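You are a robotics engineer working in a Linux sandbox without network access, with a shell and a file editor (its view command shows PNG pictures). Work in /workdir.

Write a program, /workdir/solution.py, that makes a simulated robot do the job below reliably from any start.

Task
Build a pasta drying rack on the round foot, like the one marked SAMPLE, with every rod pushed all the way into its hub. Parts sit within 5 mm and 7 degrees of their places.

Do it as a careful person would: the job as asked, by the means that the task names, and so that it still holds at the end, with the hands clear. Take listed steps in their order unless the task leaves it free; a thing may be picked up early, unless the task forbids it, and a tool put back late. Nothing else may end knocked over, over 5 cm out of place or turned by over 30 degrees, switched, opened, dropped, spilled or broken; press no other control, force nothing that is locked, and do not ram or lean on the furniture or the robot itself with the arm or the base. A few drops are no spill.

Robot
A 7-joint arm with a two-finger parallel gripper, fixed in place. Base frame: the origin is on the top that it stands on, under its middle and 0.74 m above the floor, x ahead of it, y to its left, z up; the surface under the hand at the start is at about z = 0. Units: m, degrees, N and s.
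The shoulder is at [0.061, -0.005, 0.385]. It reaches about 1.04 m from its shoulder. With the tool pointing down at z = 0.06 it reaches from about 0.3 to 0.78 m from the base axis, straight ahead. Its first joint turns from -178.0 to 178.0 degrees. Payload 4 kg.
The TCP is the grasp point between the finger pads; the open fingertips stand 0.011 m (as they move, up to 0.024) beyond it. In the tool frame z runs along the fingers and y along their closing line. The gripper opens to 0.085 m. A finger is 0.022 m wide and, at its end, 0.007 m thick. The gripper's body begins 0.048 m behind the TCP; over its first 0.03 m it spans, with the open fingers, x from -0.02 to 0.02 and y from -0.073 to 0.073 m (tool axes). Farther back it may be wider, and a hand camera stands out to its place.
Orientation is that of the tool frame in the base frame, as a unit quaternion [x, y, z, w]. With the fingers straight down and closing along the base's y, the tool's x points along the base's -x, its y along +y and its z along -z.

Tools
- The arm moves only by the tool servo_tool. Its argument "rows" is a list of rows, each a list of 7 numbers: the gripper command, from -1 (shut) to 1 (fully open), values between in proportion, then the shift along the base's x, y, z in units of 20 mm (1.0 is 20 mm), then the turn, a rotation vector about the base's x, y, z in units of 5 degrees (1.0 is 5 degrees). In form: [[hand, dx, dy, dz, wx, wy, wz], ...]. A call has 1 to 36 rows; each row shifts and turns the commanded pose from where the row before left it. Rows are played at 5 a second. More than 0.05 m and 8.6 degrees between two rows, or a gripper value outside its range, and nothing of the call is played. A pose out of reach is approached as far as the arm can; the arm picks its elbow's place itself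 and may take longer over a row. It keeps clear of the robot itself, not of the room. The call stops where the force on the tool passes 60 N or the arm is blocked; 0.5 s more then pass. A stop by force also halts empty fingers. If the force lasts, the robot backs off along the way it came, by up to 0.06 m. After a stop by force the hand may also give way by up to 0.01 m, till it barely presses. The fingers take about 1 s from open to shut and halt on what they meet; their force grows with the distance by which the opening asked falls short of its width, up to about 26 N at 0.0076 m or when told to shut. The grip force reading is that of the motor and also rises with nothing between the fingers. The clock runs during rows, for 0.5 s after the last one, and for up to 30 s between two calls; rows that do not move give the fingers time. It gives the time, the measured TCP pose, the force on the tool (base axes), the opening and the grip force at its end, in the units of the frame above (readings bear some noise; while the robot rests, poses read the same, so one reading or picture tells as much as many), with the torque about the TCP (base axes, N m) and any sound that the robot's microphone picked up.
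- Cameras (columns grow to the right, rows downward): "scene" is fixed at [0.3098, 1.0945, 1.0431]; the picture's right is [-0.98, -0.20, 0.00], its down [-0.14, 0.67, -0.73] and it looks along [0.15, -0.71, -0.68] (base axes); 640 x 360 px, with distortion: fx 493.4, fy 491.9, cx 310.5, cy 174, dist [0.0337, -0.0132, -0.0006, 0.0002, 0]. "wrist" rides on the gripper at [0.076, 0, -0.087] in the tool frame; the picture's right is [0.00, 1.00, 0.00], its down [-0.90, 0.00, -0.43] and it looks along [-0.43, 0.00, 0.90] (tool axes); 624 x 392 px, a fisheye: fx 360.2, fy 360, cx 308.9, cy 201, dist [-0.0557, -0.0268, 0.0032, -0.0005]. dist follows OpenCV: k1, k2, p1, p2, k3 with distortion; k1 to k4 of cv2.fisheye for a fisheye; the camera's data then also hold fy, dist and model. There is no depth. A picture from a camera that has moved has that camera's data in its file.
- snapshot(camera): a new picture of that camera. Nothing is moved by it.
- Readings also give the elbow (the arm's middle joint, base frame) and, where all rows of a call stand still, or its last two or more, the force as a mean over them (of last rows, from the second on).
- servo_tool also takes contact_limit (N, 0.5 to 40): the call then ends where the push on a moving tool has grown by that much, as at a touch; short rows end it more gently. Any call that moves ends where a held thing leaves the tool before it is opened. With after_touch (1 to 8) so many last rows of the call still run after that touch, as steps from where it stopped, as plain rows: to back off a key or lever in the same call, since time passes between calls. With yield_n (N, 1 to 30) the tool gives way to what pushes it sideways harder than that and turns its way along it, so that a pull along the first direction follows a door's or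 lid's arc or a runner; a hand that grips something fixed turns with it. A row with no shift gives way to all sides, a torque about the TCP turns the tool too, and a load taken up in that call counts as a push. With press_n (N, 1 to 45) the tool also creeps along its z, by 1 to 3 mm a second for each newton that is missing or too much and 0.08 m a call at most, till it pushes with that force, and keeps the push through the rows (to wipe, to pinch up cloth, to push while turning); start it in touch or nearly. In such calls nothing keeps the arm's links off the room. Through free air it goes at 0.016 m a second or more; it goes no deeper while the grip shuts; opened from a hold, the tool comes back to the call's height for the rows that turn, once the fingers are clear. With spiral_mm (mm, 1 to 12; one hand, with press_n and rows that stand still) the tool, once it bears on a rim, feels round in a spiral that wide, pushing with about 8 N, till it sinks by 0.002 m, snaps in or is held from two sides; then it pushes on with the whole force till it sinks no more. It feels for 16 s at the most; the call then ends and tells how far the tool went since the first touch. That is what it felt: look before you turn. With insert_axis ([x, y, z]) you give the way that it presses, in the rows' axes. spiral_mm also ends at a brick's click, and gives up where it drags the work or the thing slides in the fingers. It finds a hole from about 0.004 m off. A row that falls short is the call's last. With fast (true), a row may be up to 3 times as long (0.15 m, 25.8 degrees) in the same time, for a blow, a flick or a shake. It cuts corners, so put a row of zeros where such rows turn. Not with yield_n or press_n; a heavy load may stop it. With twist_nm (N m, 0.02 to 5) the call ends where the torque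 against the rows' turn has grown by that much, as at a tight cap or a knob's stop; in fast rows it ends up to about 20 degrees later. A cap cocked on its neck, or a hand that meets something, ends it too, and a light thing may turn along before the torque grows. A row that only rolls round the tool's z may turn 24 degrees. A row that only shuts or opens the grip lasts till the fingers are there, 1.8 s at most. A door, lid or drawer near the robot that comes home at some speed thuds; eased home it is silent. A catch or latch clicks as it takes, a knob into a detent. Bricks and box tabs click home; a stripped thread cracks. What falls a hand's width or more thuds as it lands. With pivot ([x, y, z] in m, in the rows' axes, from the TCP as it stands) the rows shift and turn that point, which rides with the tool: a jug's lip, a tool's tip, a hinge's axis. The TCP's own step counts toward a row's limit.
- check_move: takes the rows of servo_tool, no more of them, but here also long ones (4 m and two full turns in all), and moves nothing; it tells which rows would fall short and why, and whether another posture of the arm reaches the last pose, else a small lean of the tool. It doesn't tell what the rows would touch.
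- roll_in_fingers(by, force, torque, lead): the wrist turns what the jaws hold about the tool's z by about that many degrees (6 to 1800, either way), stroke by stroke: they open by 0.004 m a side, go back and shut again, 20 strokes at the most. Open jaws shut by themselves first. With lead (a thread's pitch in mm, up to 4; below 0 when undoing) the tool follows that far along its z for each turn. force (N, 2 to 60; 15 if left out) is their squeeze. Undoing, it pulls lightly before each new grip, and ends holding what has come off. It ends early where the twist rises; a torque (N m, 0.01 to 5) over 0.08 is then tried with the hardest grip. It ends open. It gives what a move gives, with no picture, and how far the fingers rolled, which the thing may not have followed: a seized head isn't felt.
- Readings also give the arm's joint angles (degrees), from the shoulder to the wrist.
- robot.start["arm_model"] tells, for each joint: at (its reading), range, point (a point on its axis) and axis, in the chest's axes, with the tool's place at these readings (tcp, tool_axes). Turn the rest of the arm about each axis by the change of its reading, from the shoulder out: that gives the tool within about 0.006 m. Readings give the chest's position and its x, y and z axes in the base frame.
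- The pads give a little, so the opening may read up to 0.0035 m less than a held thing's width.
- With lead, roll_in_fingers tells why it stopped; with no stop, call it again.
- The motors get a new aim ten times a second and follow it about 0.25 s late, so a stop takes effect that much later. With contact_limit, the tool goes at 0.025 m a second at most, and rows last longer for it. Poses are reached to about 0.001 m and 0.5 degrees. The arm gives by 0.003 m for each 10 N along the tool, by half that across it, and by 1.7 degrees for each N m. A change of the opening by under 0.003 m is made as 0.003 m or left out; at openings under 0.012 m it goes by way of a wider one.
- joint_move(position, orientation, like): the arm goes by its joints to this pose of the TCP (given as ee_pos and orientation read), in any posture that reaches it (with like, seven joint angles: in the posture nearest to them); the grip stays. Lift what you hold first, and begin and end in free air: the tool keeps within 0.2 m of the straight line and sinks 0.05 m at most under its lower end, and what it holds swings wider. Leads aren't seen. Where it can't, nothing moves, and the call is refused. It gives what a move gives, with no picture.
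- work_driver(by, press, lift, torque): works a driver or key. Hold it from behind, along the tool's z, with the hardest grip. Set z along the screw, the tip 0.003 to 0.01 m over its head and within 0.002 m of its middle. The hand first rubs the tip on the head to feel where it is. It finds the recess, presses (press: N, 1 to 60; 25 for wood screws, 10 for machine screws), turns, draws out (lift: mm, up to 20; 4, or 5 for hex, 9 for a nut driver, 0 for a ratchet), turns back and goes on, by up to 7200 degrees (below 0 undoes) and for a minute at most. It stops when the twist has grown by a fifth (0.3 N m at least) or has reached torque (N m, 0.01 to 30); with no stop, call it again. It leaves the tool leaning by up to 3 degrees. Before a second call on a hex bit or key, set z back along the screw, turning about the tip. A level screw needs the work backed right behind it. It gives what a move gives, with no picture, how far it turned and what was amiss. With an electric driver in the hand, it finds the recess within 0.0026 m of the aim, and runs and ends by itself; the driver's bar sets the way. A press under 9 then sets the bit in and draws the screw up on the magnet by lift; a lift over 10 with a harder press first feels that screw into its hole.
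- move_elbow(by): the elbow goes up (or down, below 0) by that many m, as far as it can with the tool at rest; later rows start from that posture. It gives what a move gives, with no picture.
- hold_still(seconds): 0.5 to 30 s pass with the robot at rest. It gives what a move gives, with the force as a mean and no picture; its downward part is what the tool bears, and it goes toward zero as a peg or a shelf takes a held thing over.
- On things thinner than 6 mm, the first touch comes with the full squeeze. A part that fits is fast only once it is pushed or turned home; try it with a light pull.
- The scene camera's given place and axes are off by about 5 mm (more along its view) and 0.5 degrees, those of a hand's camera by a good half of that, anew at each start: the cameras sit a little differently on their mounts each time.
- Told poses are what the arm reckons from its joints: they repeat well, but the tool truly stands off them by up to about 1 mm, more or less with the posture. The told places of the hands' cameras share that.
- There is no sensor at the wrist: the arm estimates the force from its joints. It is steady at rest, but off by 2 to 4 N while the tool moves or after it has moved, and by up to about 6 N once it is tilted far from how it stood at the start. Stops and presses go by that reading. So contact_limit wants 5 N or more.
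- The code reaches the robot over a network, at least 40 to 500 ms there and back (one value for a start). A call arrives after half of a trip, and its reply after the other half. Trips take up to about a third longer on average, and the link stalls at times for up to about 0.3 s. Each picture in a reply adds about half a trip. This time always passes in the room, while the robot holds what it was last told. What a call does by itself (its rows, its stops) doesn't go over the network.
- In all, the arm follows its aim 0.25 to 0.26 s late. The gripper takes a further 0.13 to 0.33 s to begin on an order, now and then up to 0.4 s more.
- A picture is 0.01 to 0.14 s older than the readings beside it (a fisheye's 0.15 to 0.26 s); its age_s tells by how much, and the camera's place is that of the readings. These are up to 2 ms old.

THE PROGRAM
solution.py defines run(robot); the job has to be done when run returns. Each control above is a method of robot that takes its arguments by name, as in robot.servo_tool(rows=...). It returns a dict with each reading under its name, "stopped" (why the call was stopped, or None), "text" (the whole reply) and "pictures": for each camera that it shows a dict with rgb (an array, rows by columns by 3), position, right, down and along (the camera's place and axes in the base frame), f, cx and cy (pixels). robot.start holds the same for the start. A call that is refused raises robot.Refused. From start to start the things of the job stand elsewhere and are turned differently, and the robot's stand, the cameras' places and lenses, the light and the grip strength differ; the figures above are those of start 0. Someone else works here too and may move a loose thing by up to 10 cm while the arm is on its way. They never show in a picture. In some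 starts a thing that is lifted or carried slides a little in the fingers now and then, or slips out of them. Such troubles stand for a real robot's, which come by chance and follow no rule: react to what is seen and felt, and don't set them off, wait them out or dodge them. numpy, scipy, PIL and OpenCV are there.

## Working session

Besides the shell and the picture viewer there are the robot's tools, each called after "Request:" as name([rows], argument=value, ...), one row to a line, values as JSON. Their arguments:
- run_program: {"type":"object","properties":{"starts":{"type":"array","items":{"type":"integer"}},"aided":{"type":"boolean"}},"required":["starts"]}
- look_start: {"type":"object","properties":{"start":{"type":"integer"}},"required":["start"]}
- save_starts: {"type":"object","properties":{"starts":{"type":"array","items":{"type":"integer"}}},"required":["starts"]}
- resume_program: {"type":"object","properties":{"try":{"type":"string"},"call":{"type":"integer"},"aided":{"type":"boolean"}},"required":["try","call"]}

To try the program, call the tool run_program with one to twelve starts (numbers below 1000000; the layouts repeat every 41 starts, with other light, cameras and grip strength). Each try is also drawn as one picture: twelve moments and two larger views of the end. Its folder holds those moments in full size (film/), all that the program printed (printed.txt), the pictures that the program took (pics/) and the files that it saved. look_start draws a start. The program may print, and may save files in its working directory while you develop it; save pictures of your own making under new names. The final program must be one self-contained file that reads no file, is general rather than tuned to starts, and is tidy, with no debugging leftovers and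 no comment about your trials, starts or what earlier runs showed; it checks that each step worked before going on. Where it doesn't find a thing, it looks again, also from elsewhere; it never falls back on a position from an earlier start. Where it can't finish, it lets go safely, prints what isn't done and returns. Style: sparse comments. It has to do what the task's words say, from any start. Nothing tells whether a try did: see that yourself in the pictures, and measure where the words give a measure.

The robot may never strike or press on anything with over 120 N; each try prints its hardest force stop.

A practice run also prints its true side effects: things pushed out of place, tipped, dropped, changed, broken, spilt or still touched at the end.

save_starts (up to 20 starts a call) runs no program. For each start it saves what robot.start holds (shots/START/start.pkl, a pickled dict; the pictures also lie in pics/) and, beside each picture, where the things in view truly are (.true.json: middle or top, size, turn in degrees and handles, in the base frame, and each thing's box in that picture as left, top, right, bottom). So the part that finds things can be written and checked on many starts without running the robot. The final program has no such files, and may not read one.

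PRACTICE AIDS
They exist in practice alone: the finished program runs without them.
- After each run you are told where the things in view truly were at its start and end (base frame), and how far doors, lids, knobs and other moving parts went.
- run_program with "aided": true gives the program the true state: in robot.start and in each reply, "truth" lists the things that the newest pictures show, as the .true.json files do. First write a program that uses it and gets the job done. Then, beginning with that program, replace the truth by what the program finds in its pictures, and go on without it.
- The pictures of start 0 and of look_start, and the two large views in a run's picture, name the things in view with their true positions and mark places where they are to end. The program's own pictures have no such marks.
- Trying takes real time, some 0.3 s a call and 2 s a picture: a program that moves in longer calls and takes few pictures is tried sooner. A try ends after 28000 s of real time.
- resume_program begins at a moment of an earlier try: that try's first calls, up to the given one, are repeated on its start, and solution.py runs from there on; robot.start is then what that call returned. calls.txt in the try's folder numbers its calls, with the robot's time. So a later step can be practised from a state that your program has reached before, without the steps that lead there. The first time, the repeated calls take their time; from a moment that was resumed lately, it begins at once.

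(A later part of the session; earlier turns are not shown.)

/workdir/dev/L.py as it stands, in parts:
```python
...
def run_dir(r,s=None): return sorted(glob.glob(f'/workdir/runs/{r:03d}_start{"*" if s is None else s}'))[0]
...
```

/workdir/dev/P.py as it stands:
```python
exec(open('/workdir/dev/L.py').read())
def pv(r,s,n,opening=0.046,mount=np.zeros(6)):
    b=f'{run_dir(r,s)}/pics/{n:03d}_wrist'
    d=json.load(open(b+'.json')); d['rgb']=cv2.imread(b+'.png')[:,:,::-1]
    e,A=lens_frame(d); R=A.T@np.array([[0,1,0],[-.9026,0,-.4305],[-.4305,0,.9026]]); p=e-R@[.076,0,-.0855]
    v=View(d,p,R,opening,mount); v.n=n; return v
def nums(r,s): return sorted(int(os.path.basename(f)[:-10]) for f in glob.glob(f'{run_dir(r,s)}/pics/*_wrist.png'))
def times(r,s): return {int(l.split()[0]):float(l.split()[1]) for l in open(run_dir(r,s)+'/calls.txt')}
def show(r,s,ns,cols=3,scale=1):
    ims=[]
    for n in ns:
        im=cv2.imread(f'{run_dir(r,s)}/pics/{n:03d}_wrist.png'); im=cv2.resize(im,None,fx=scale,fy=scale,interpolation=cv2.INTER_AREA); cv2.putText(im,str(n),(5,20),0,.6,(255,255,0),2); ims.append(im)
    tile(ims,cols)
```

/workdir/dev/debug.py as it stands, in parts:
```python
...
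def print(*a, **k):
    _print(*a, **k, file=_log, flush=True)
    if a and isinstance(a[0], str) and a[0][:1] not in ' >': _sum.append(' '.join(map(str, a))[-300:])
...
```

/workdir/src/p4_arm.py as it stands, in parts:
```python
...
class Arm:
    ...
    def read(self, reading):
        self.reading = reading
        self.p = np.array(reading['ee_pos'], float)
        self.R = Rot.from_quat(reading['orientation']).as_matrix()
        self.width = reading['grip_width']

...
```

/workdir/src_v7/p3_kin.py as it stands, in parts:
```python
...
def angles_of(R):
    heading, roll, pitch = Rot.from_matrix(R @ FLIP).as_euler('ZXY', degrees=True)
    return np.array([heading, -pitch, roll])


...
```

View /workdir/pics/a.png

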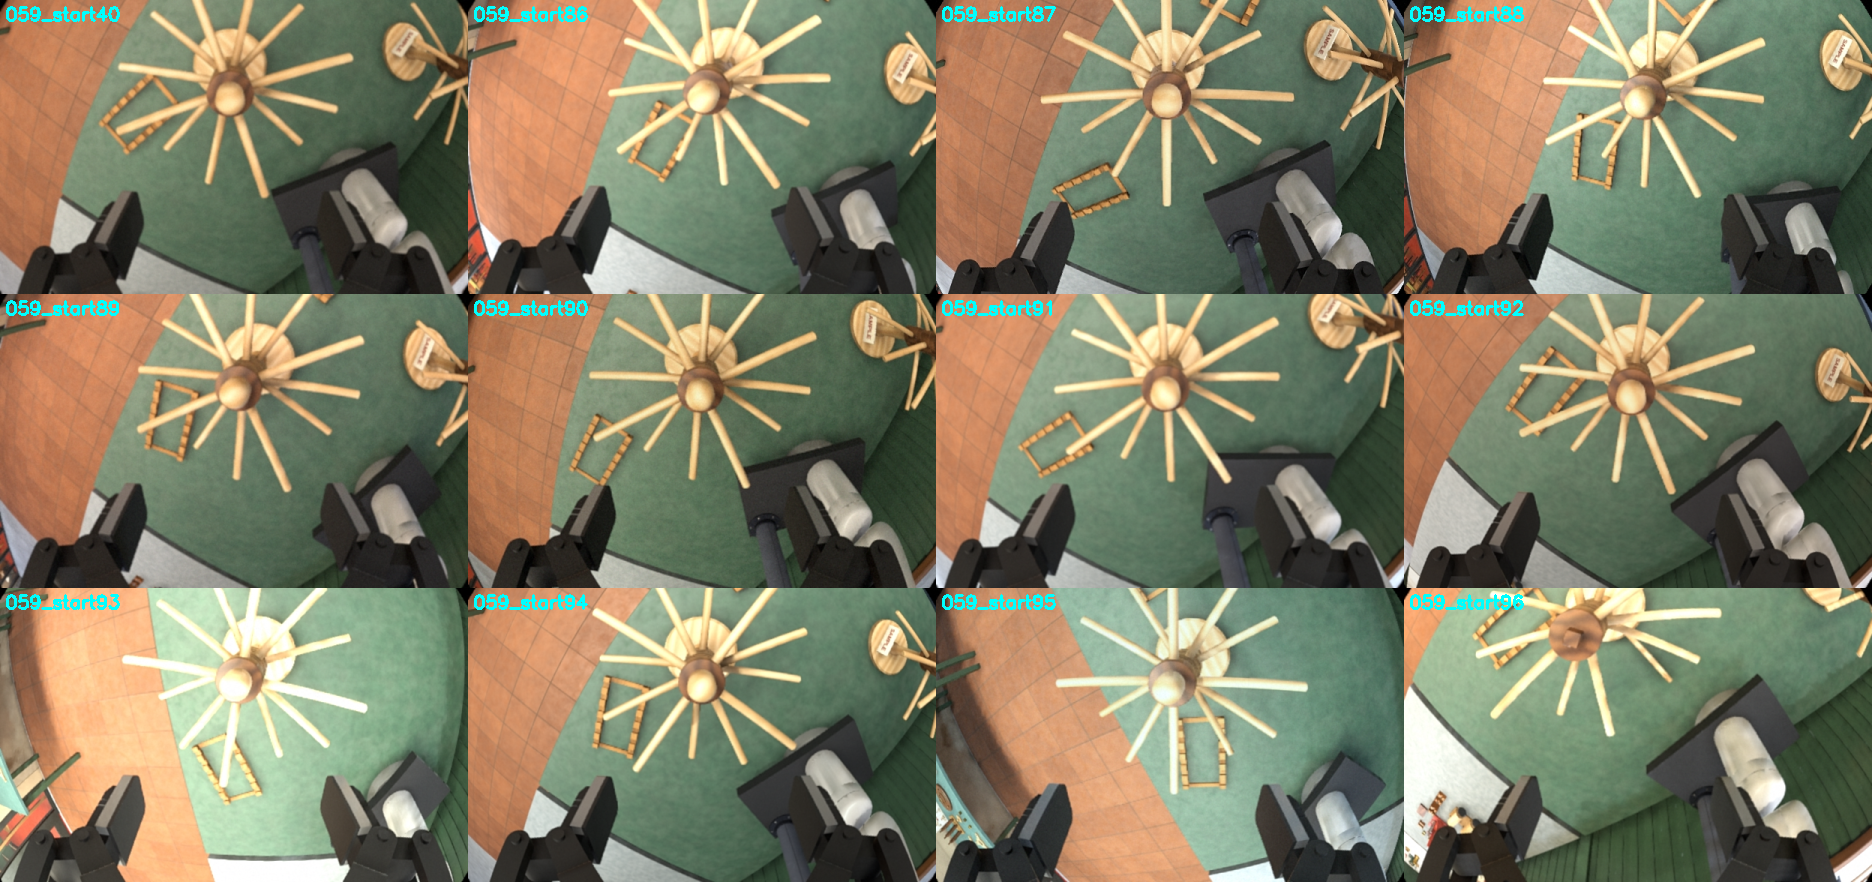

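Request:
run_program(starts=[96,97,98,99,100,101,102,103,104,105,106,107])

```text
start 96: the program ran to its end; ended at 1067 s after 612 calls; force stops 0; side effects: none; picture: runs/060_start96/film.png
truly, at the start (base frame, m): round rack foot middle [0.337, -0.105, 0.02], turned 110.0 degrees; rack post middle [0.619, -0.119, 0.083], turned 25.0 degrees; rack hub middle [0.65, -0.032, 0.031], turned 114.0 degrees; drying rod middle [0.494, -0.406, 0.018], turned 71.0 degrees; drying rod middle [0.503, -0.378, 0.018], turned 71.0 degrees; drying rod middle [0.514, -0.347, 0.018], turned 71.0 degrees; drying rod middle [0.524, -0.317, 0.018], turned 71.0 degrees; rack hub middle [0.526, -0.106, 0.031], turned 175.0 degrees; drying rod middle [0.534, -0.287, 0.018], turned 71.0 degrees; drying rod middle [0.545, -0.256, 0.018], turned 71.0 degrees; drying rod middle [0.557, 0.09, 0.018], turned 74.0 degrees; drying rod middle [0.565, 0.121, 0.018], turned 74.0 degrees; rack hub middle [0.406, 0.294, 0.031], turned -142.0 degrees; drying rod middle [0.574, 0.152, 0.018], turned 74.0 degrees; drying rod middle [0.583, 0.182, 0.018], turned 74.0 degrees; drying rod middle [0.591, 0.213, 0.018], turned 74.0 degrees
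truly, at the end (base frame, m): round rack foot middle [0.43, -0.016, 0.02], turned 109.0 degrees; rack post middle [0.43, -0.016, 0.107], turned 19.0 degrees; rack hub middle [0.43, -0.015, 0.251], turned -131.0 degrees; drying rod middle [0.517, -0.031, 0.292], turned -100.0 degrees; drying rod middle [0.344, 0.0, 0.292], turned 81.0 degrees; drying rod middle [0.413, -0.101, 0.292], turned 169.0 degrees; drying rod middle [0.449, 0.071, 0.292], turned -12.0 degrees; rack hub middle [0.43, -0.016, 0.205], turned -161.0 degrees; drying rod middle [0.364, 0.043, 0.246], turned 49.0 degrees; drying rod middle [0.49, 0.05, 0.246], turned -41.0 degrees; drying rod middle [0.513, 0.013, 0.2], turned -72.0 degrees; drying rod middle [0.346, -0.043, 0.2], turned 109.0 degrees; rack hub middle [0.43, -0.015, 0.296], turned -102.0 degrees; drying rod middle [0.402, 0.068, 0.2], turned 19.0 degrees; drying rod middle [0.46, -0.099, 0.2], turned -160.0 degrees; drying rod middle [0.372, -0.081, 0.246], turned 138.0 degrees
The rack is built.

start 97: the program ran to its end; ended at 1139 s after 592 calls; force stops 0; side effects: none; picture: runs/060_start97/film.png
truly, at the start (base frame, m): round rack foot middle [0.423, 0.242, 0.02], turned 126.0 degrees; rack post middle [0.451, 0.042, 0.083], turned 175.0 degrees; rack hub middle [0.495, 0.397, 0.031], turned 112.0 degrees; drying rod middle [0.68, 0.079, 0.018], turned 131.0 degrees; drying rod middle [0.66, 0.102, 0.018], turned 131.0 degrees; drying rod middle [0.639, 0.126, 0.018], turned 131.0 degrees; drying rod middle [0.618, 0.15, 0.018], turned 131.0 degrees; rack hub middle [0.195, 0.322, 0.031], turned -119.0 degrees; drying rod middle [0.597, 0.174, 0.018], turned 131.0 degrees; drying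 rod middle [0.576, 0.198, 0.018], turned 131.0 degrees; drying rod middle [0.305, 0.451, 0.018], turned 92.0 degrees; drying rod middle [0.304, 0.483, 0.018], turned 92.0 degrees; rack hub middle [0.116, 0.375, 0.031], turned -77.0 degrees; drying rod middle [0.303, 0.515, 0.018], turned 92.0 degrees; drying rod middle [0.302, 0.547, 0.018], turned 92.0 degrees; drying rod middle [0.301, 0.579, 0.018], turned 92.0 degrees
truly, at the end (base frame, m): round rack foot middle [0.423, 0.242, 0.02], turned 127.0 degrees; rack post middle [0.423, 0.242, 0.107], turned 127.0 degrees; rack hub middle [0.423, 0.243, 0.205], turned 127.0 degrees; drying rod middle [0.413, 0.331, 0.292], turned 6.0 degrees; drying rod middle [0.342, 0.277, 0.246], turned 68.0 degrees; drying rod middle [0.457, 0.324, 0.246], turned -22.0 degrees; drying rod middle [0.37, 0.313, 0.2], turned 38.0 degrees; rack hub middle [0.423, 0.243, 0.251], turned -113.0 degrees; drying rod middle [0.352, 0.19, 0.2], turned 127.0 degrees; drying rod middle [0.493, 0.296, 0.2], turned -53.0 degrees; drying rod middle [0.476, 0.172, 0.2], turned 37.0 degrees; drying rod middle [0.389, 0.162, 0.246], turned 158.0 degrees; rack hub middle [0.423, 0.243, 0.296], turned 7.0 degrees; drying rod middle [0.505, 0.21, 0.246], turned -111.0 degrees; drying rod middle [0.433, 0.155, 0.292], turned 7.0 degrees; drying rod middle [0.336, 0.231, 0.293], turned 98.0 degrees
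The rack is built.

start 98: the program ran to its end; ended at 1284 s after 697 calls; force stops 0; side effects: none; picture: runs/060_start98/film.png
truly, at the start (base frame, m): round rack foot middle [0.485, 0.158, 0.02], turned 126.0 degrees; rack post middle [0.404, 0.304, 0.083], turned 51.0 degrees; rack hub middle [0.411, -0.025, 0.031], turned 101.0 degrees; drying rod middle [0.789, -0.12, 0.018], turned 118.0 degrees; drying rod middle [0.775, -0.094, 0.018], turned 118.0 degrees; drying rod middle [0.76, -0.065, 0.018], turned 118.0 degrees; drying rod middle [0.745, -0.037, 0.018], turned 118.0 degrees; rack hub middle [0.669, 0.183, 0.031], turned 110.0 degrees; drying rod middle [0.73, -0.009, 0.018], turned 118.0 degrees; drying rod middle [0.715, 0.02, 0.018], turned 118.0 degrees; drying rod middle [0.339, 0.361, 0.018], turned 124.0 degrees; drying rod middle [0.321, 0.388, 0.018], turned 124.0 degrees; rack hub middle [0.312, 0.085, 0.031], turned 135.0 degrees; drying rod middle [0.303, 0.414, 0.018], turned 124.0 degrees; drying rod middle [0.285, 0.441, 0.018], turned 124.0 degrees; drying rod middle [0.267, 0.467, 0.018], turned 124.0 degrees
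truly, at the end (base frame, m): round rack foot middle [0.486, 0.157, 0.02], turned 125.0 degrees; rack post middle [0.486, 0.157, 0.107], turned 35.0 degrees; rack hub middle [0.486, 0.158, 0.296], turned -84.0 degrees; drying rod middle [0.574, 0.166, 0.293], turned -85.0 degrees; drying rod middle [0.493, 0.07, 0.292], turned -176.0 degrees; drying rod middle [0.479, 0.246, 0.292], turned 5.0 degrees; drying rod middle [0.406, 0.194, 0.246], turned 66.0 degrees; rack hub middle [0.486, 0.158, 0.205], turned 125.0 degrees; drying rod middle [0.537, 0.085, 0.2], turned -144.0 degrees; drying rod middle [0.559, 0.208, 0.2], turned -56.0 degrees; drying rod middle [0.414, 0.107, 0.2], turned 125.0 degrees; drying rod middle [0.436, 0.231, 0.2], turned 34.0 degrees; rack hub middle [0.486, 0.158, 0.251], turned 155.0 degrees; drying rod middle [0.525, 0.237, 0.246], turned -26.0 degrees; drying rod middle [0.566, 0.12, 0.246], turned -114.0 degrees; drying rod middle [0.45, 0.078, 0.246], turned 156.0 degrees
Setback: a rod did not go into its hole.
Setback: a rod did not go into its hole.
Setback: the hub slipped out of the fingers.
The rack is built.

start 99: the program ran to its end; ended at 1068 s after 588 calls; force stops 0; side effects: none; picture: runs/060_start99/film.png
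truly, at the start (base frame, m): round rack foot middle [0.546, -0.245, 0.02], turned 148.0 degrees; rack post middle [0.523, -0.404, 0.083], turned 159.0 degrees; rack hub middle [0.39, -0.152, 0.031], turned 55.0 degrees; drying rod middle [0.363, -0.639, 0.018], turned 54.0 degrees; drying rod middle [0.38, -0.614, 0.018], turned 54.0 degrees; drying rod middle [0.399, -0.588, 0.018], turned 54.0 degrees; drying rod middle [0.418, -0.562, 0.018], turned 54.0 degrees; rack hub middle [0.381, -0.252, 0.031], turned -44.0 degrees; drying rod middle [0.437, -0.536, 0.018], turned 54.0 degrees; drying rod middle [0.455, -0.51, 0.018], turned 54.0 degrees; drying rod middle [0.595, -0.035, 0.018], turned 118.0 degrees; drying rod middle [0.58, -0.007, 0.018], turned 118.0 degrees; rack hub middle [0.328, 0.01, 0.031], turned -146.0 degrees; drying rod middle [0.565, 0.021, 0.018], turned 118.0 degrees; drying rod middle [0.55, 0.049, 0.018], turned 118.0 degrees; drying rod middle [0.535, 0.077, 0.018], turned 118.0 degrees
truly, at the end (base frame, m): round rack foot middle [0.546, -0.245, 0.02], turned 149.0 degrees; rack post middle [0.546, -0.245, 0.107], turned 149.0 degrees; rack hub middle [0.547, -0.246, 0.251], turned -1.0 degrees; drying rod middle [0.624, -0.203, 0.292], turned -60.0 degrees; drying rod middle [0.47, -0.29, 0.292], turned 120.0 degrees; drying rod middle [0.591, -0.323, 0.292], turned -150.0 degrees; drying rod middle [0.635, -0.247, 0.246], turned -90.0 degrees; rack hub middle [0.547, -0.246, 0.205], turned 59.0 degrees; drying rod middle [0.546, -0.334, 0.246], turned -179.0 degrees; drying rod middle [0.622, -0.291, 0.2], turned -119.0 degrees; drying rod middle [0.592, -0.17, 0.2], turned -31.0 degrees; drying rod middle [0.502, -0.322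, 0.2], turned 150.0 degrees; rack hub middle [0.547, -0.246, 0.296], turned 119.0 degrees; drying rod middle [0.47, -0.201, 0.2], turned 60.0 degrees; drying rod middle [0.547, -0.158, 0.246], turned 0.0 degrees; drying rod middle [0.459, -0.245, 0.246], turned 89.0 degrees
The rack is built.

start 100: the program ran to its end; ended at 1207 s after 647 calls; force stops 0; side effects: none; picture: runs/060_start100/film.png
truly, at the start (base frame, m): round rack foot middle [0.327, 0.385, 0.02], turned 42.0 degrees; rack post middle [0.468, 0.208, 0.083], turned 134.0 degrees; rack hub middle [0.059, 0.417, 0.031], turned -108.0 degrees; drying rod middle [0.63, 0.269, 0.018], turned 139.0 degrees; drying rod middle [0.607, 0.289, 0.018], turned 139.0 degrees; drying rod middle [0.583, 0.31, 0.018], turned 139.0 degrees; drying rod middle [0.559, 0.331, 0.018], turned 139.0 degrees; rack hub middle [0.301, 0.195, 0.031], turned -115.0 degrees; drying rod middle [0.535, 0.352, 0.018], turned 139.0 degrees; drying rod middle [0.511, 0.373, 0.018], turned 139.0 degrees; drying rod middle [0.169, 0.597, 0.018], turned 152.0 degrees; drying rod middle [0.141, 0.612, 0.018], turned 152.0 degrees; rack hub middle [0.337, 0.581, 0.031], turned -177.0 degrees; drying rod middle [0.112, 0.627, 0.018], turned 152.0 degrees; drying rod middle [0.084, 0.642, 0.018], turned 152.0 degrees; drying rod middle [0.056, 0.657, 0.018], turned 152.0 degrees
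truly, at the end (base frame, m): round rack foot middle [0.327, 0.385, 0.02], turned 43.0 degrees; rack post middle [0.327, 0.386, 0.107], turned -137.0 degrees; rack hub middle [0.328, 0.386, 0.296], turned 103.0 degrees; drying rod middle [0.354, 0.47, 0.246], turned -18.0 degrees; drying rod middle [0.412, 0.361, 0.246], turned -106.0 degrees; drying rod middle [0.244, 0.412, 0.246], turned 73.0 degrees; drying rod middle [0.263, 0.326, 0.201], turned 134.0 degrees; rack hub middle [0.328, 0.386, 0.205], turned 43.0 degrees; drying rod middle [0.388, 0.321, 0.2], turned -137.0 degrees; drying rod middle [0.268, 0.451, 0.2], turned 43.0 degrees; drying rod middle [0.393, 0.445, 0.2], turned -48.0 degrees; drying rod middle [0.302, 0.302, 0.246], turned 163.0 degrees; rack hub middle [0.328, 0.386, 0.251], turned 163.0 degrees; drying rod middle [0.242, 0.366, 0.293], turned 103.0 degrees; drying rod middle [0.414, 0.405, 0.292], turned -79.0 degrees; drying rod middle [0.347, 0.3, 0.292], turned -167.0 degrees
Setback: the rod slipped out of the fingers.
The rack is built.

start 101: the program ran to its end; ended at 1536 s after 610 calls; force stops 0; side effects: dryer rod0 is still touched; picture: runs/060_start101/film.png
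truly, at the start (base frame, m): round rack foot middle [0.5, -0.104, 0.02], turned 121.0 degrees; rack post middle [0.662, -0.173, 0.083], turned 8.0 degrees; rack hub middle [0.649, -0.084, 0.031], turned -174.0 degrees; drying rod middle [0.717, -0.412, 0.018], turned 89.0 degrees; drying rod middle [0.718, -0.382, 0.018], turned 89.0 degrees; drying rod middle [0.719, -0.35, 0.018], turned 89.0 degrees; drying rod middle [0.719, -0.318, 0.018], turned 89.0 degrees; rack hub middle [0.603, 0.144, 0.031], turned -109.0 degrees; drying rod middle [0.72, -0.286, 0.018], turned 89.0 degrees; drying rod middle [0.721, -0.254, 0.018], turned 89.0 degrees; drying rod middle [0.483, 0.188, 0.018], turned 124.0 degrees; drying rod middle [0.465, 0.215, 0.018], turned 124.0 degrees; rack hub middle [0.339, -0.121, 0.031], turned 35.0 degrees; drying rod middle [0.447, 0.241, 0.018], turned 124.0 degrees; drying rod middle [0.43, 0.268, 0.018], turned 124.0 degrees; drying rod middle [0.412, 0.294, 0.018], turned 124.0 degrees
truly, at the end (base frame, m): round rack foot middle [0.504, -0.091, 0.02], turned 119.0 degrees; rack post middle [0.504, -0.091, 0.107], turned 29.0 degrees; rack hub middle [0.504, -0.091, 0.205], turned -151.0 degrees; drying rod middle [0.419, -0.325, 0.078], turned 103.0 degrees; drying rod middle [0.505, -0.003, 0.293], turned 0.0 degrees; drying rod middle [0.429, -0.044, 0.246], turned 59.0 degrees; drying rod middle [0.552, -0.016, 0.246], turned -33.0 degrees; rack hub middle [0.504, -0.09, 0.251], turned -121.0 degrees; drying rod middle [0.462, -0.013, 0.2], turned 29.0 degrees; drying rod middle [0.581, -0.047, 0.2], turned -60.0 degrees; drying rod middle [0.426, -0.132, 0.2], turned 117.0 degrees; drying rod middle [0.547, -0.168,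 0.201], turned -151.0 degrees; rack hub middle [0.504, -0.091, 0.297], turned 89.0 degrees; drying rod middle [0.458, -0.166, 0.247], turned 149.0 degrees; drying rod middle [0.58, -0.135, 0.246], turned -120.0 degrees; drying rod middle [0.413, 0.293, 0.018], turned 123.0 degrees
Setback: a rod did not go into its hole.
Setback: the rod slipped out of the fingers.
Setback: the rod slipped out of the fingers.
Setback: found no way to set the rod down.
Setback: found no way to set the rod down.
Setback: found no way to set the rod down.
Setback: found no way to set the rod down.
Setback: found no way to set the rod down.
Setback: found no way to set the rod down.
Giving up: too many setbacks.
Not in place: a rod of hub 3, a rod of hub 3, a rod of hub 3, knob.

start 102: the program ran to its end; ended at 1180 s after 684 calls; force stops 0; side effects: none; picture: runs/060_start102/film.png
truly, at the start (base frame, m): round rack foot middle [0.296, 0.254, 0.02], turned -35.0 degrees; rack post middle [0.478, 0.15, 0.083], turned 75.0 degrees; rack hub middle [0.453, 0.3, 0.031], turned 56.0 degrees; drying rod middle [0.645, -0.06, 0.018], turned 138.0 degrees; drying rod middle [0.623, -0.04, 0.018], turned 138.0 degrees; drying rod middle [0.599, -0.019, 0.018], turned 138.0 degrees; drying rod middle [0.575, 0.002, 0.018], turned 138.0 degrees; rack hub middle [0.387, 0.086, 0.031], turned 53.0 degrees; drying rod middle [0.551, 0.024, 0.018], turned 138.0 degrees; drying rod middle [0.527, 0.045, 0.018], turned 138.0 degrees; drying rod middle [0.187, 0.384, 0.018], turned 123.0 degrees; drying rod middle [0.17, 0.411, 0.018], turned 123.0 degrees; rack hub middle [0.031, 0.277, 0.031], turned -4.0 degrees; drying rod middle [0.152, 0.438, 0.018],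 turned 123.0 degrees; drying rod middle [0.135, 0.465, 0.018], turned 123.0 degrees; drying rod middle [0.117, 0.492, 0.018], turned 123.0 degrees
truly, at the end (base frame, m): round rack foot middle [0.31, 0.315, 0.02], turned -38.0 degrees; rack post middle [0.31, 0.315, 0.107], turned 52.0 degrees; rack hub middle [0.31, 0.315, 0.205], turned 52.0 degrees; drying rod middle [0.393, 0.348, 0.292], turned 112.0 degrees; drying rod middle [0.228, 0.284, 0.292], turned 111.0 degrees; drying rod middle [0.345, 0.234, 0.292], turned -157.0 degrees; drying rod middle [0.276, 0.397, 0.292], turned 24.0 degrees; rack hub middle [0.311, 0.315, 0.251], turned 172.0 degrees; drying rod middle [0.398, 0.304, 0.246], turned -97.0 degrees; drying rod middle [0.223, 0.326, 0.246], turned 83.0 degrees; drying rod middle [0.364, 0.385, 0.2], turned -39.0 degrees; drying rod middle [0.257, 0.245, 0.2], turned 143.0 degrees; rack hub middle [0.311, 0.316, 0.296], turned 23.0 degrees; drying rod middle [0.241, 0.369, 0.2], turned 53.0 degrees; drying rod middle [0.322, 0.403, 0.246], turned -7.0 degrees; drying rod middle [0.299, 0.228, 0.246], turned -8.0 degrees
Setback: the rod slid in the fingers.
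The rack is built.

start 103: the program ran to its end; ended at 1307 s after 627 calls; force stops 0; side effects: none; picture: runs/060_start103/film.png
truly, at the start (base frame, m): round rack foot middle [0.458, 0.135, 0.02], turned 20.0 degrees; rack post middle [0.556, -0.075, 0.083], turned 9.0 degrees; rack hub middle [0.569, 0.295, 0.031], turned -22.0 degrees; drying rod middle [0.777, -0.042, 0.018], turned 150.0 degrees; drying rod middle [0.751, -0.027, 0.018], turned 150.0 degrees; drying rod middle [0.723, -0.012, 0.018], turned 150.0 degrees; drying rod middle [0.695, 0.004, 0.018], turned 150.0 degrees; rack hub middle [0.284, 0.541, 0.031], turned 79.0 degrees; drying rod middle [0.667, 0.02, 0.018], turned 150.0 degrees; drying rod middle [0.639, 0.036, 0.018], turned 150.0 degrees; drying rod middle [0.235, 0.356, 0.018], turned 122.0 degrees; drying rod middle [0.218, 0.383, 0.018], turned 122.0 degrees; rack hub middle [0.509, 0.38, 0.031], turned 27.0 degrees; drying rod middle [0.201, 0.41, 0.018], turned 122.0 degrees; drying rod middle [0.184, 0.437, 0.018], turned 122.0 degrees; drying rod middle [0.166, 0.464, 0.018], turned 122.0 degrees
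truly, at the end (base frame, m): round rack foot middle [0.458, 0.135, 0.02], turned 18.0 degrees; rack post middle [0.459, 0.135, 0.107], turned 18.0 degrees; rack hub middle [0.459, 0.135, 0.205], turned -72.0 degrees; drying rod middle [0.526, 0.077, 0.246], turned -131.0 degrees; drying rod middle [0.401, 0.068, 0.246], turned 140.0 degrees; drying rod middle [0.488, 0.051, 0.2], turned -160.0 degrees; drying rod middle [0.431, 0.219, 0.2], turned 19.0 degrees; rack hub middle [0.46, 0.135, 0.296], turned 78.0 degrees; drying rod middle [0.375, 0.107, 0.2], turned 109.0 degrees; drying rod middle [0.543, 0.161, 0.2], turned -71.0 degrees; drying rod middle [0.52, 0.2, 0.247], turned -43.0 degrees; drying rod middle [0.394, 0.194, 0.246], turned 49.0 degrees; rack hub middle [0.459, 0.135, 0.251], turned 138.0 degrees; drying rod middle [0.479, 0.221, 0.292], turned -12.0 degrees; drying rod middle [0.441, 0.049, 0.292], turned 168.0 degrees; drying rod middle [0.373, 0.154, 0.292], turned 78.0 degrees
Setback: the hub slipped out of the fingers.
The rack is built.

start 104: the program ran to its end; ended at 1148 s after 646 calls; force stops 0; side effects: none; picture: runs/060_start104/film.png
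truly, at the start (base frame, m): round rack foot middle [0.603, 0.212, 0.02], turned -132.0 degrees; rack post middle [0.75, 0.189, 0.083], turned -141.0 degrees; rack hub middle [0.433, 0.28, 0.031], turned -120.0 degrees; drying rod middle [0.774, -0.026, 0.018], turned 129.0 degrees; drying rod middle [0.755, -0.003, 0.018], turned 129.0 degrees; drying rod middle [0.735, 0.022, 0.018], turned 129.0 degrees; drying rod middle [0.714, 0.047, 0.018], turned 129.0 degrees; rack hub middle [0.465, 0.394, 0.031], turned -15.0 degrees; drying rod middle [0.694, 0.072, 0.018], turned 129.0 degrees; drying rod middle [0.674, 0.096, 0.018], turned 129.0 degrees; drying rod middle [0.288, 0.324, 0.018], turned 136.0 degrees; drying rod middle [0.265, 0.346, 0.018], turned 136.0 degrees; rack hub middle [0.154, 0.612, 0.031], turned 43.0 degrees; drying rod middle [0.242, 0.368, 0.018], turned 136.0 degrees; drying rod middle [0.219, 0.39, 0.018], turned 136.0 degrees; drying rod middle [0.195, 0.412, 0.018], turned 136.0 degrees
truly, at the end (base frame, m): round rack foot middle [0.565, 0.211, 0.02], turned -138.0 degrees; rack post middle [0.565, 0.211, 0.107], turned -139.0 degrees; rack hub middle [0.565, 0.211, 0.205], turned -139.0 degrees; drying rod middle [0.482, 0.239, 0.246], turned 72.0 degrees; drying rod middle [0.593, 0.295, 0.246], turned -17.0 degrees; drying rod middle [0.624, 0.146, 0.2], turned -137.0 degrees; drying rod middle [0.507, 0.278, 0.2], turned 42.0 degrees; rack hub middle [0.566, 0.211, 0.251], turned 70.0 degrees; drying rod middle [0.5, 0.152, 0.2], turned 133.0 degrees; drying rod middle [0.631, 0.27, 0.2], turned -47.0 degrees; drying rod middle [0.538, 0.128, 0.246], turned 163.0 degrees; drying rod middle [0.649, 0.184, 0.246], turned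 -107.0 degrees; rack hub middle [0.566, 0.212, 0.296], turned 101.0 degrees; drying rod middle [0.547, 0.298, 0.292], turned 13.0 degrees; drying rod middle [0.584, 0.126, 0.292], turned -167.0 degrees; drying rod middle [0.479, 0.193, 0.292], turned 103.0 degrees
The rack is built.

start 105: the program ran to its end; ended at 1234 s after 681 calls; force stops 0; side effects: none; picture: runs/060_start105/film.png
truly, at the start (base frame, m): round rack foot middle [0.439, -0.248, 0.02], turned 80.0 degrees; rack post middle [0.51, -0.385, 0.083], turned -93.0 degrees; rack hub middle [0.513, -0.097, 0.031], turned -17.0 degrees; drying rod middle [0.366, -0.651, 0.018], turned 101.0 degrees; drying rod middle [0.36, -0.621, 0.018], turned 101.0 degrees; drying rod middle [0.354, -0.59, 0.018], turned 101.0 degrees; drying rod middle [0.349, -0.558, 0.018], turned 101.0 degrees; rack hub middle [0.285, -0.242, 0.031], turned -61.0 degrees; drying rod middle [0.343, -0.527, 0.018], turned 101.0 degrees; drying rod middle [0.337, -0.495, 0.018], turned 101.0 degrees; drying rod middle [0.401, 0.004, 0.018], turned 92.0 degrees; drying rod middle [0.4, 0.036, 0.018], turned 92.0 degrees; rack hub middle [0.253, 0.154, 0.031], turned -28.0 degrees; drying rod middle [0.399, 0.068, 0.018], turned 92.0 degrees; drying rod middle [0.398, 0.1, 0.018], turned 92.0 degrees; drying rod middle [0.397, 0.132, 0.018], turned 92.0 degrees
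truly, at the end (base frame, m): round rack foot middle [0.438, -0.248, 0.02], turned 81.0 degrees; rack post middle [0.439, -0.248, 0.107], turned -99.0 degrees; rack hub middle [0.439, -0.249, 0.251], turned 111.0 degrees; drying rod middle [0.384, -0.318, 0.292], turned 141.0 degrees; drying rod middle [0.37, -0.195, 0.292], turned 53.0 degrees; drying rod middle [0.357, -0.281, 0.246], turned 112.0 degrees; drying rod middle [0.406, -0.167, 0.246], turned -158.0 degrees; rack hub middle [0.439, -0.249, 0.205], turned 171.0 degrees; drying rod middle [0.351, -0.238, 0.2], turned -97.0 degrees; drying rod middle [0.428, -0.336, 0.2], turned -7.0 degrees; drying rod middle [0.452, -0.161, 0.2], turned -9.0 degrees; drying rod middle [0.526, -0.263, 0.2], turned -99.0 degrees; rack hub middle [0.439, -0.249, 0.296], turned -129.0 degrees; drying rod middle [0.471, -0.331, 0.246], turned -158.0 degrees; drying rod middle [0.521, -0.216, 0.246], turned -67.0 degrees; drying rod middle [0.507, -0.305, 0.292], turned -127.0 degrees
Setback: the rod slipped out of the fingers.
The rack is built.

start 106: the program ran to its end; ended at 1115 s after 588 calls; force stops 0; side effects: none; picture: runs/060_start106/film.png
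truly, at the start (base frame, m): round rack foot middle [0.59, 0.146, 0.02], turned 51.0 degrees; rack post middle [0.522, -0.155, 0.083], turned 53.0 degrees; rack hub middle [0.438, 0.388, 0.031], turned -107.0 degrees; drying rod middle [0.696, -0.175, 0.018], turned 121.0 degrees; drying rod middle [0.68, -0.15, 0.018], turned 121.0 degrees; drying rod middle [0.664, -0.122, 0.018], turned 121.0 degrees; drying rod middle [0.647, -0.095, 0.018], turned 121.0 degrees; rack hub middle [0.335, 0.114, 0.031], turned 152.0 degrees; drying rod middle [0.63, -0.067, 0.018], turned 121.0 degrees; drying rod middle [0.614, -0.04, 0.018], turned 121.0 degrees; drying rod middle [0.317, 0.239, 0.018], turned 104.0 degrees; drying rod middle [0.309, 0.27, 0.018], turned 104.0 degrees; rack hub middle [0.461, 0.058, 0.031], turned -67.0 degrees; drying rod middle [0.301, 0.301, 0.018], turned 104.0 degrees; drying rod middle [0.293, 0.332, 0.018], turned 104.0 degrees; drying rod middle [0.286, 0.363, 0.018], turned 104.0 degrees
truly, at the end (base frame, m): round rack foot middle [0.59, 0.146, 0.02], turned 54.0 degrees; rack post middle [0.59, 0.146, 0.107], turned 54.0 degrees; rack hub middle [0.59, 0.146, 0.296], turned -67.0 degrees; drying rod middle [0.556, 0.228, 0.292], turned 22.0 degrees; drying rod middle [0.58, 0.059, 0.246], turned 174.0 degrees; drying rod middle [0.661, 0.094, 0.2], turned -125.0 degrees; drying rod middle [0.519, 0.199, 0.2], turned 54.0 degrees; rack hub middle [0.59, 0.146, 0.251], turned -97.0 degrees; drying rod middle [0.537, 0.076, 0.2], turned 144.0 degrees; drying rod middle [0.642, 0.217, 0.2], turned -35.0 degrees; drying rod middle [0.599, 0.234, 0.246], turned 174.0 degrees; drying rod middle [0.503, 0.158, 0.246], turned -98.0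 degrees; rack hub middle [0.59, 0.146, 0.205], turned 53.0 degrees; drying rod middle [0.678, 0.137, 0.246], turned -95.0 degrees; drying rod middle [0.625, 0.065, 0.292], turned -156.0 degrees; drying rod middle [0.508, 0.113, 0.292], turned 113.0 degrees
The rack is built.

start 107: the program ran to its end; ended at 1279 s after 686 calls; force stops 0; side effects: none; picture: runs/060_start107/film.png
truly, at the start (base frame, m): round rack foot middle [0.407, 0.266, 0.02], turned 126.0 degrees; rack post middle [0.466, -0.018, 0.083], turned 155.0 degrees; rack hub middle [0.468, 0.434, 0.031], turned -42.0 degrees; drying rod middle [0.69, 0.035, 0.018], turned 147.0 degrees; drying rod middle [0.665, 0.051, 0.018], turned 147.0 degrees; drying rod middle [0.638, 0.069, 0.018], turned 147.0 degrees; drying rod middle [0.611, 0.086, 0.018], turned 147.0 degrees; rack hub middle [0.4, 0.087, 0.031], turned 113.0 degrees; drying rod middle [0.584, 0.104, 0.018], turned 147.0 degrees; drying rod middle [0.558, 0.121, 0.018], turned 147.0 degrees; drying rod middle [0.303, 0.446, 0.018], turned 104.0 degrees; drying rod middle [0.295, 0.477, 0.018], turned 104.0 degrees; rack hub middle [0.263, 0.117, 0.031], turned 121.0 degrees; drying rod middle [0.287, 0.508, 0.018], turned 104.0 degrees; drying rod middle [0.28, 0.539, 0.018], turned 104.0 degrees; drying rod middle [0.272, 0.57, 0.018], turned 104.0 degrees
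truly, at the end (base frame, m): round rack foot middle [0.406, 0.266, 0.02], turned 126.0 degrees; rack post middle [0.407, 0.266, 0.107], turned 126.0 degrees; rack hub middle [0.407, 0.266, 0.205], turned -54.0 degrees; drying rod middle [0.495, 0.277, 0.293], turned 98.0 degrees; drying rod middle [0.416, 0.179, 0.293], turned -174.0 degrees; drying rod middle [0.488, 0.232, 0.246], turned -112.0 degrees; drying rod middle [0.443, 0.347, 0.246], turned -24.0 degrees; rack hub middle [0.407, 0.267, 0.296], turned 96.0 degrees; drying rod middle [0.355, 0.338, 0.2], turned 36.0 degrees; drying rod middle [0.478, 0.318, 0.2], turned -52.0 degrees; drying rod middle [0.336, 0.213, 0.2], turned 127.0 degrees; drying rod middle [0.46, 0.196, 0.2], turned -142.0 degrees; rack hub middle [0.407, 0.267, 0.251], turned 156.0 degrees; drying rod middle [0.372, 0.185, 0.246], turned 157.0 degrees; drying rod middle [0.325, 0.3, 0.246], turned 67.0 degrees; drying rod middle [0.396, 0.354, 0.292], turned 8.0 degrees
Setback: the fingers missed the knob.
Setback: the fingers met something at the rod.
Setback: a rod did not go into its hole.
The rack is built.
```

```bash
cd /workdir && cat > /tmp/m.py <<'E'
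exec(open('dev/P.py').read())
N=nums(60,101)
snaps=[(int(l.split()[0]),float(l.split()[1])) for l in open(run_dir(60,101)+'/calls.txt') if 'snapshot' in l]
for n,(c,t) in list(zip(N[1:],snaps))[-42:]:
    v=pv(60,101,n); print(n,c,t,v.p.round(3),angles_of(v.R).round(0))
show(60,101,N[-18:-6],3,.8)
print([(n,pv(60,101,n).p.round(2)) for n in N[1:18]])
E
python /tmp/m.py
```

```text
539 484 1024.1 [ 0.506 -0.002  0.451] [-50.   0.   0.]
542 487 1032.8 [ 0.707 -0.399  0.1  ] [ -0.  23. -10.]
548 493 1043.1 [ 0.721 -0.406  0.105] [ -2.  23. -10.]
552 497 1052.2 [ 0.506 -0.091  0.492] [38. -0. -0.]
554 499 1057.4 [ 0.506 -0.09   0.492] [-61.   0.  -0.]
558 502 1066.4 [ 0.656 -0.383  0.252] [ 18.  10. -10.]
560 504 1071.6 [ 0.662 -0.373  0.252] [-82.  10.  10.]
562 506 1078.5 [ 0.685 -0.396  0.176] [ 18.  10. -10.]
564 508 1083.6 [ 0.69  -0.391  0.175] [-82.  10.  10.]
566 510 1090.5 [ 0.705 -0.405  0.11 ] [-2. 15. -5.]
572 516 1101.4 [ 0.717 -0.41   0.116] [-1. 15. -5.]
574 518 1105.0 [ 0.726 -0.287  0.102] [-2. 15.  0.]
581 525 1116.8 [ 0.72  -0.287  0.099] [-2. 15. -0.]
588 531 1127.7 [ 0.732 -0.288  0.106] [-2. 15. -0.]
590 533 1132.0 [ 0.639 -0.22   0.306] [37. 15. -0.]
593 536 1137.6 [ 0.505 -0.091  0.492] [38. -0.  0.]
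596 539 1143.8 [ 0.49  -0.063  0.49 ] [-62.  10.  -0.]
599 542 1152.7 [ 0.589 -0.249  0.257] [28. 10. -0.]
602 545 1160.3 [ 0.627 -0.23   0.261] [-102.   -0.   -0.]
608 550 1182.6 [0.506 0.01  0.141] [ 37. -30. -30.]
613 555 1205.2 [0.472 0.029 0.122] [-92.  50.  10.]
617 559 1226.2 [ 0.359 -0.337  0.47 ] [-48.  20.  -0.]
623 564 1242.4 [ 0.544 -0.263  0.47 ] [-29.  40.   0.]
625 566 1246.0 [ 0.449 -0.093  0.47 ] [-14.  10.   0.]
627 568 1250.8 [0.599 0.11  0.469] [11. 40.  0.]
629 570 1254.5 [0.433 0.147 0.47 ] [21. 10.  0.]
631 572 1259.2 [0.472 0.365 0.47 ] [42. 40.  0.]
633 574 1263.0 [0.263 0.373 0.47 ] [61. 15.  0.]
637 578 1274.5 [ 0.14  -0.267  0.257] [-45.  10.  -0.]
639 580 1278.6 [ 0.173 -0.255  0.256] [-95.  10.   0.]
642 583 1288.8 [ 0.492 -0.313  0.243] [ 36. -20.  10.]
645 586 1297.9 [ 0.408 -0.248  0.246] [-94.  20.   0.]
649 589 1308.8 [ 0.486 -0.318  0.159] [  7. -30.   0.]
654 594 1327.2 [ 0.471 -0.274  0.158] [-123.   30.  -10.]
658 598 1341.9 [ 0.51  -0.312  0.09 ] [ 12. -30.   5.]
664 604 1353.0 [ 0.488 -0.314  0.103] [ 12. -30.   5.]
665 605 1383.5 [ 0.488 -0.314  0.103] [ 12. -30.   5.]
667 606 1414.0 [ 0.488 -0.314  0.103] [ 12. -30.   5.]
668 607 1444.5 [ 0.488 -0.314  0.103] [ 12. -30.   5.]
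669 608 1475.0 [ 0.488 -0.314  0.103] [ 12. -30.   5.]
671 609 1505.6 [ 0.488 -0.314  0.103] [ 12. -30.   5.]
672 610 1536.1 [ 0.488 -0.314  0.103] [ 12. -30.   5.]
[(5, array([ 0.4 , -0.32,  0.47])), (7, array([ 0.52, -0.09,  0.47])), (11, array([ 0.18, -0.45,  0.47])), (14, array([-0.08, -0.37,  0.47])), (16, array([ 0.13, -0.44,  0.47])), (19, array([ 0.41, -0.43,  0.47])), (22, array([ 0.61, -0.01,  0.47])), (24, array([0.45, 0.22, 0.47])), (28, array([ 0.51, -0.1 ,  0.14])), (32, array([ 0.51, -0.1 ,  0.26])), (34, array([ 0.51, -0.1 ,  0.24])), (37, array([ 0.5 , -0.1 ,  0.12])), (39, array([ 0.51, -0.1 ,  0.12])), (42, array([ 0.5 , -0.1 ,  0.12])), (45, array([ 0.5 , -0.1 ,  0.24])), (47, array([ 0.5 , -0.1 ,  0.24])), (51, array([ 0.58, -0.24,  0.16]))]
```

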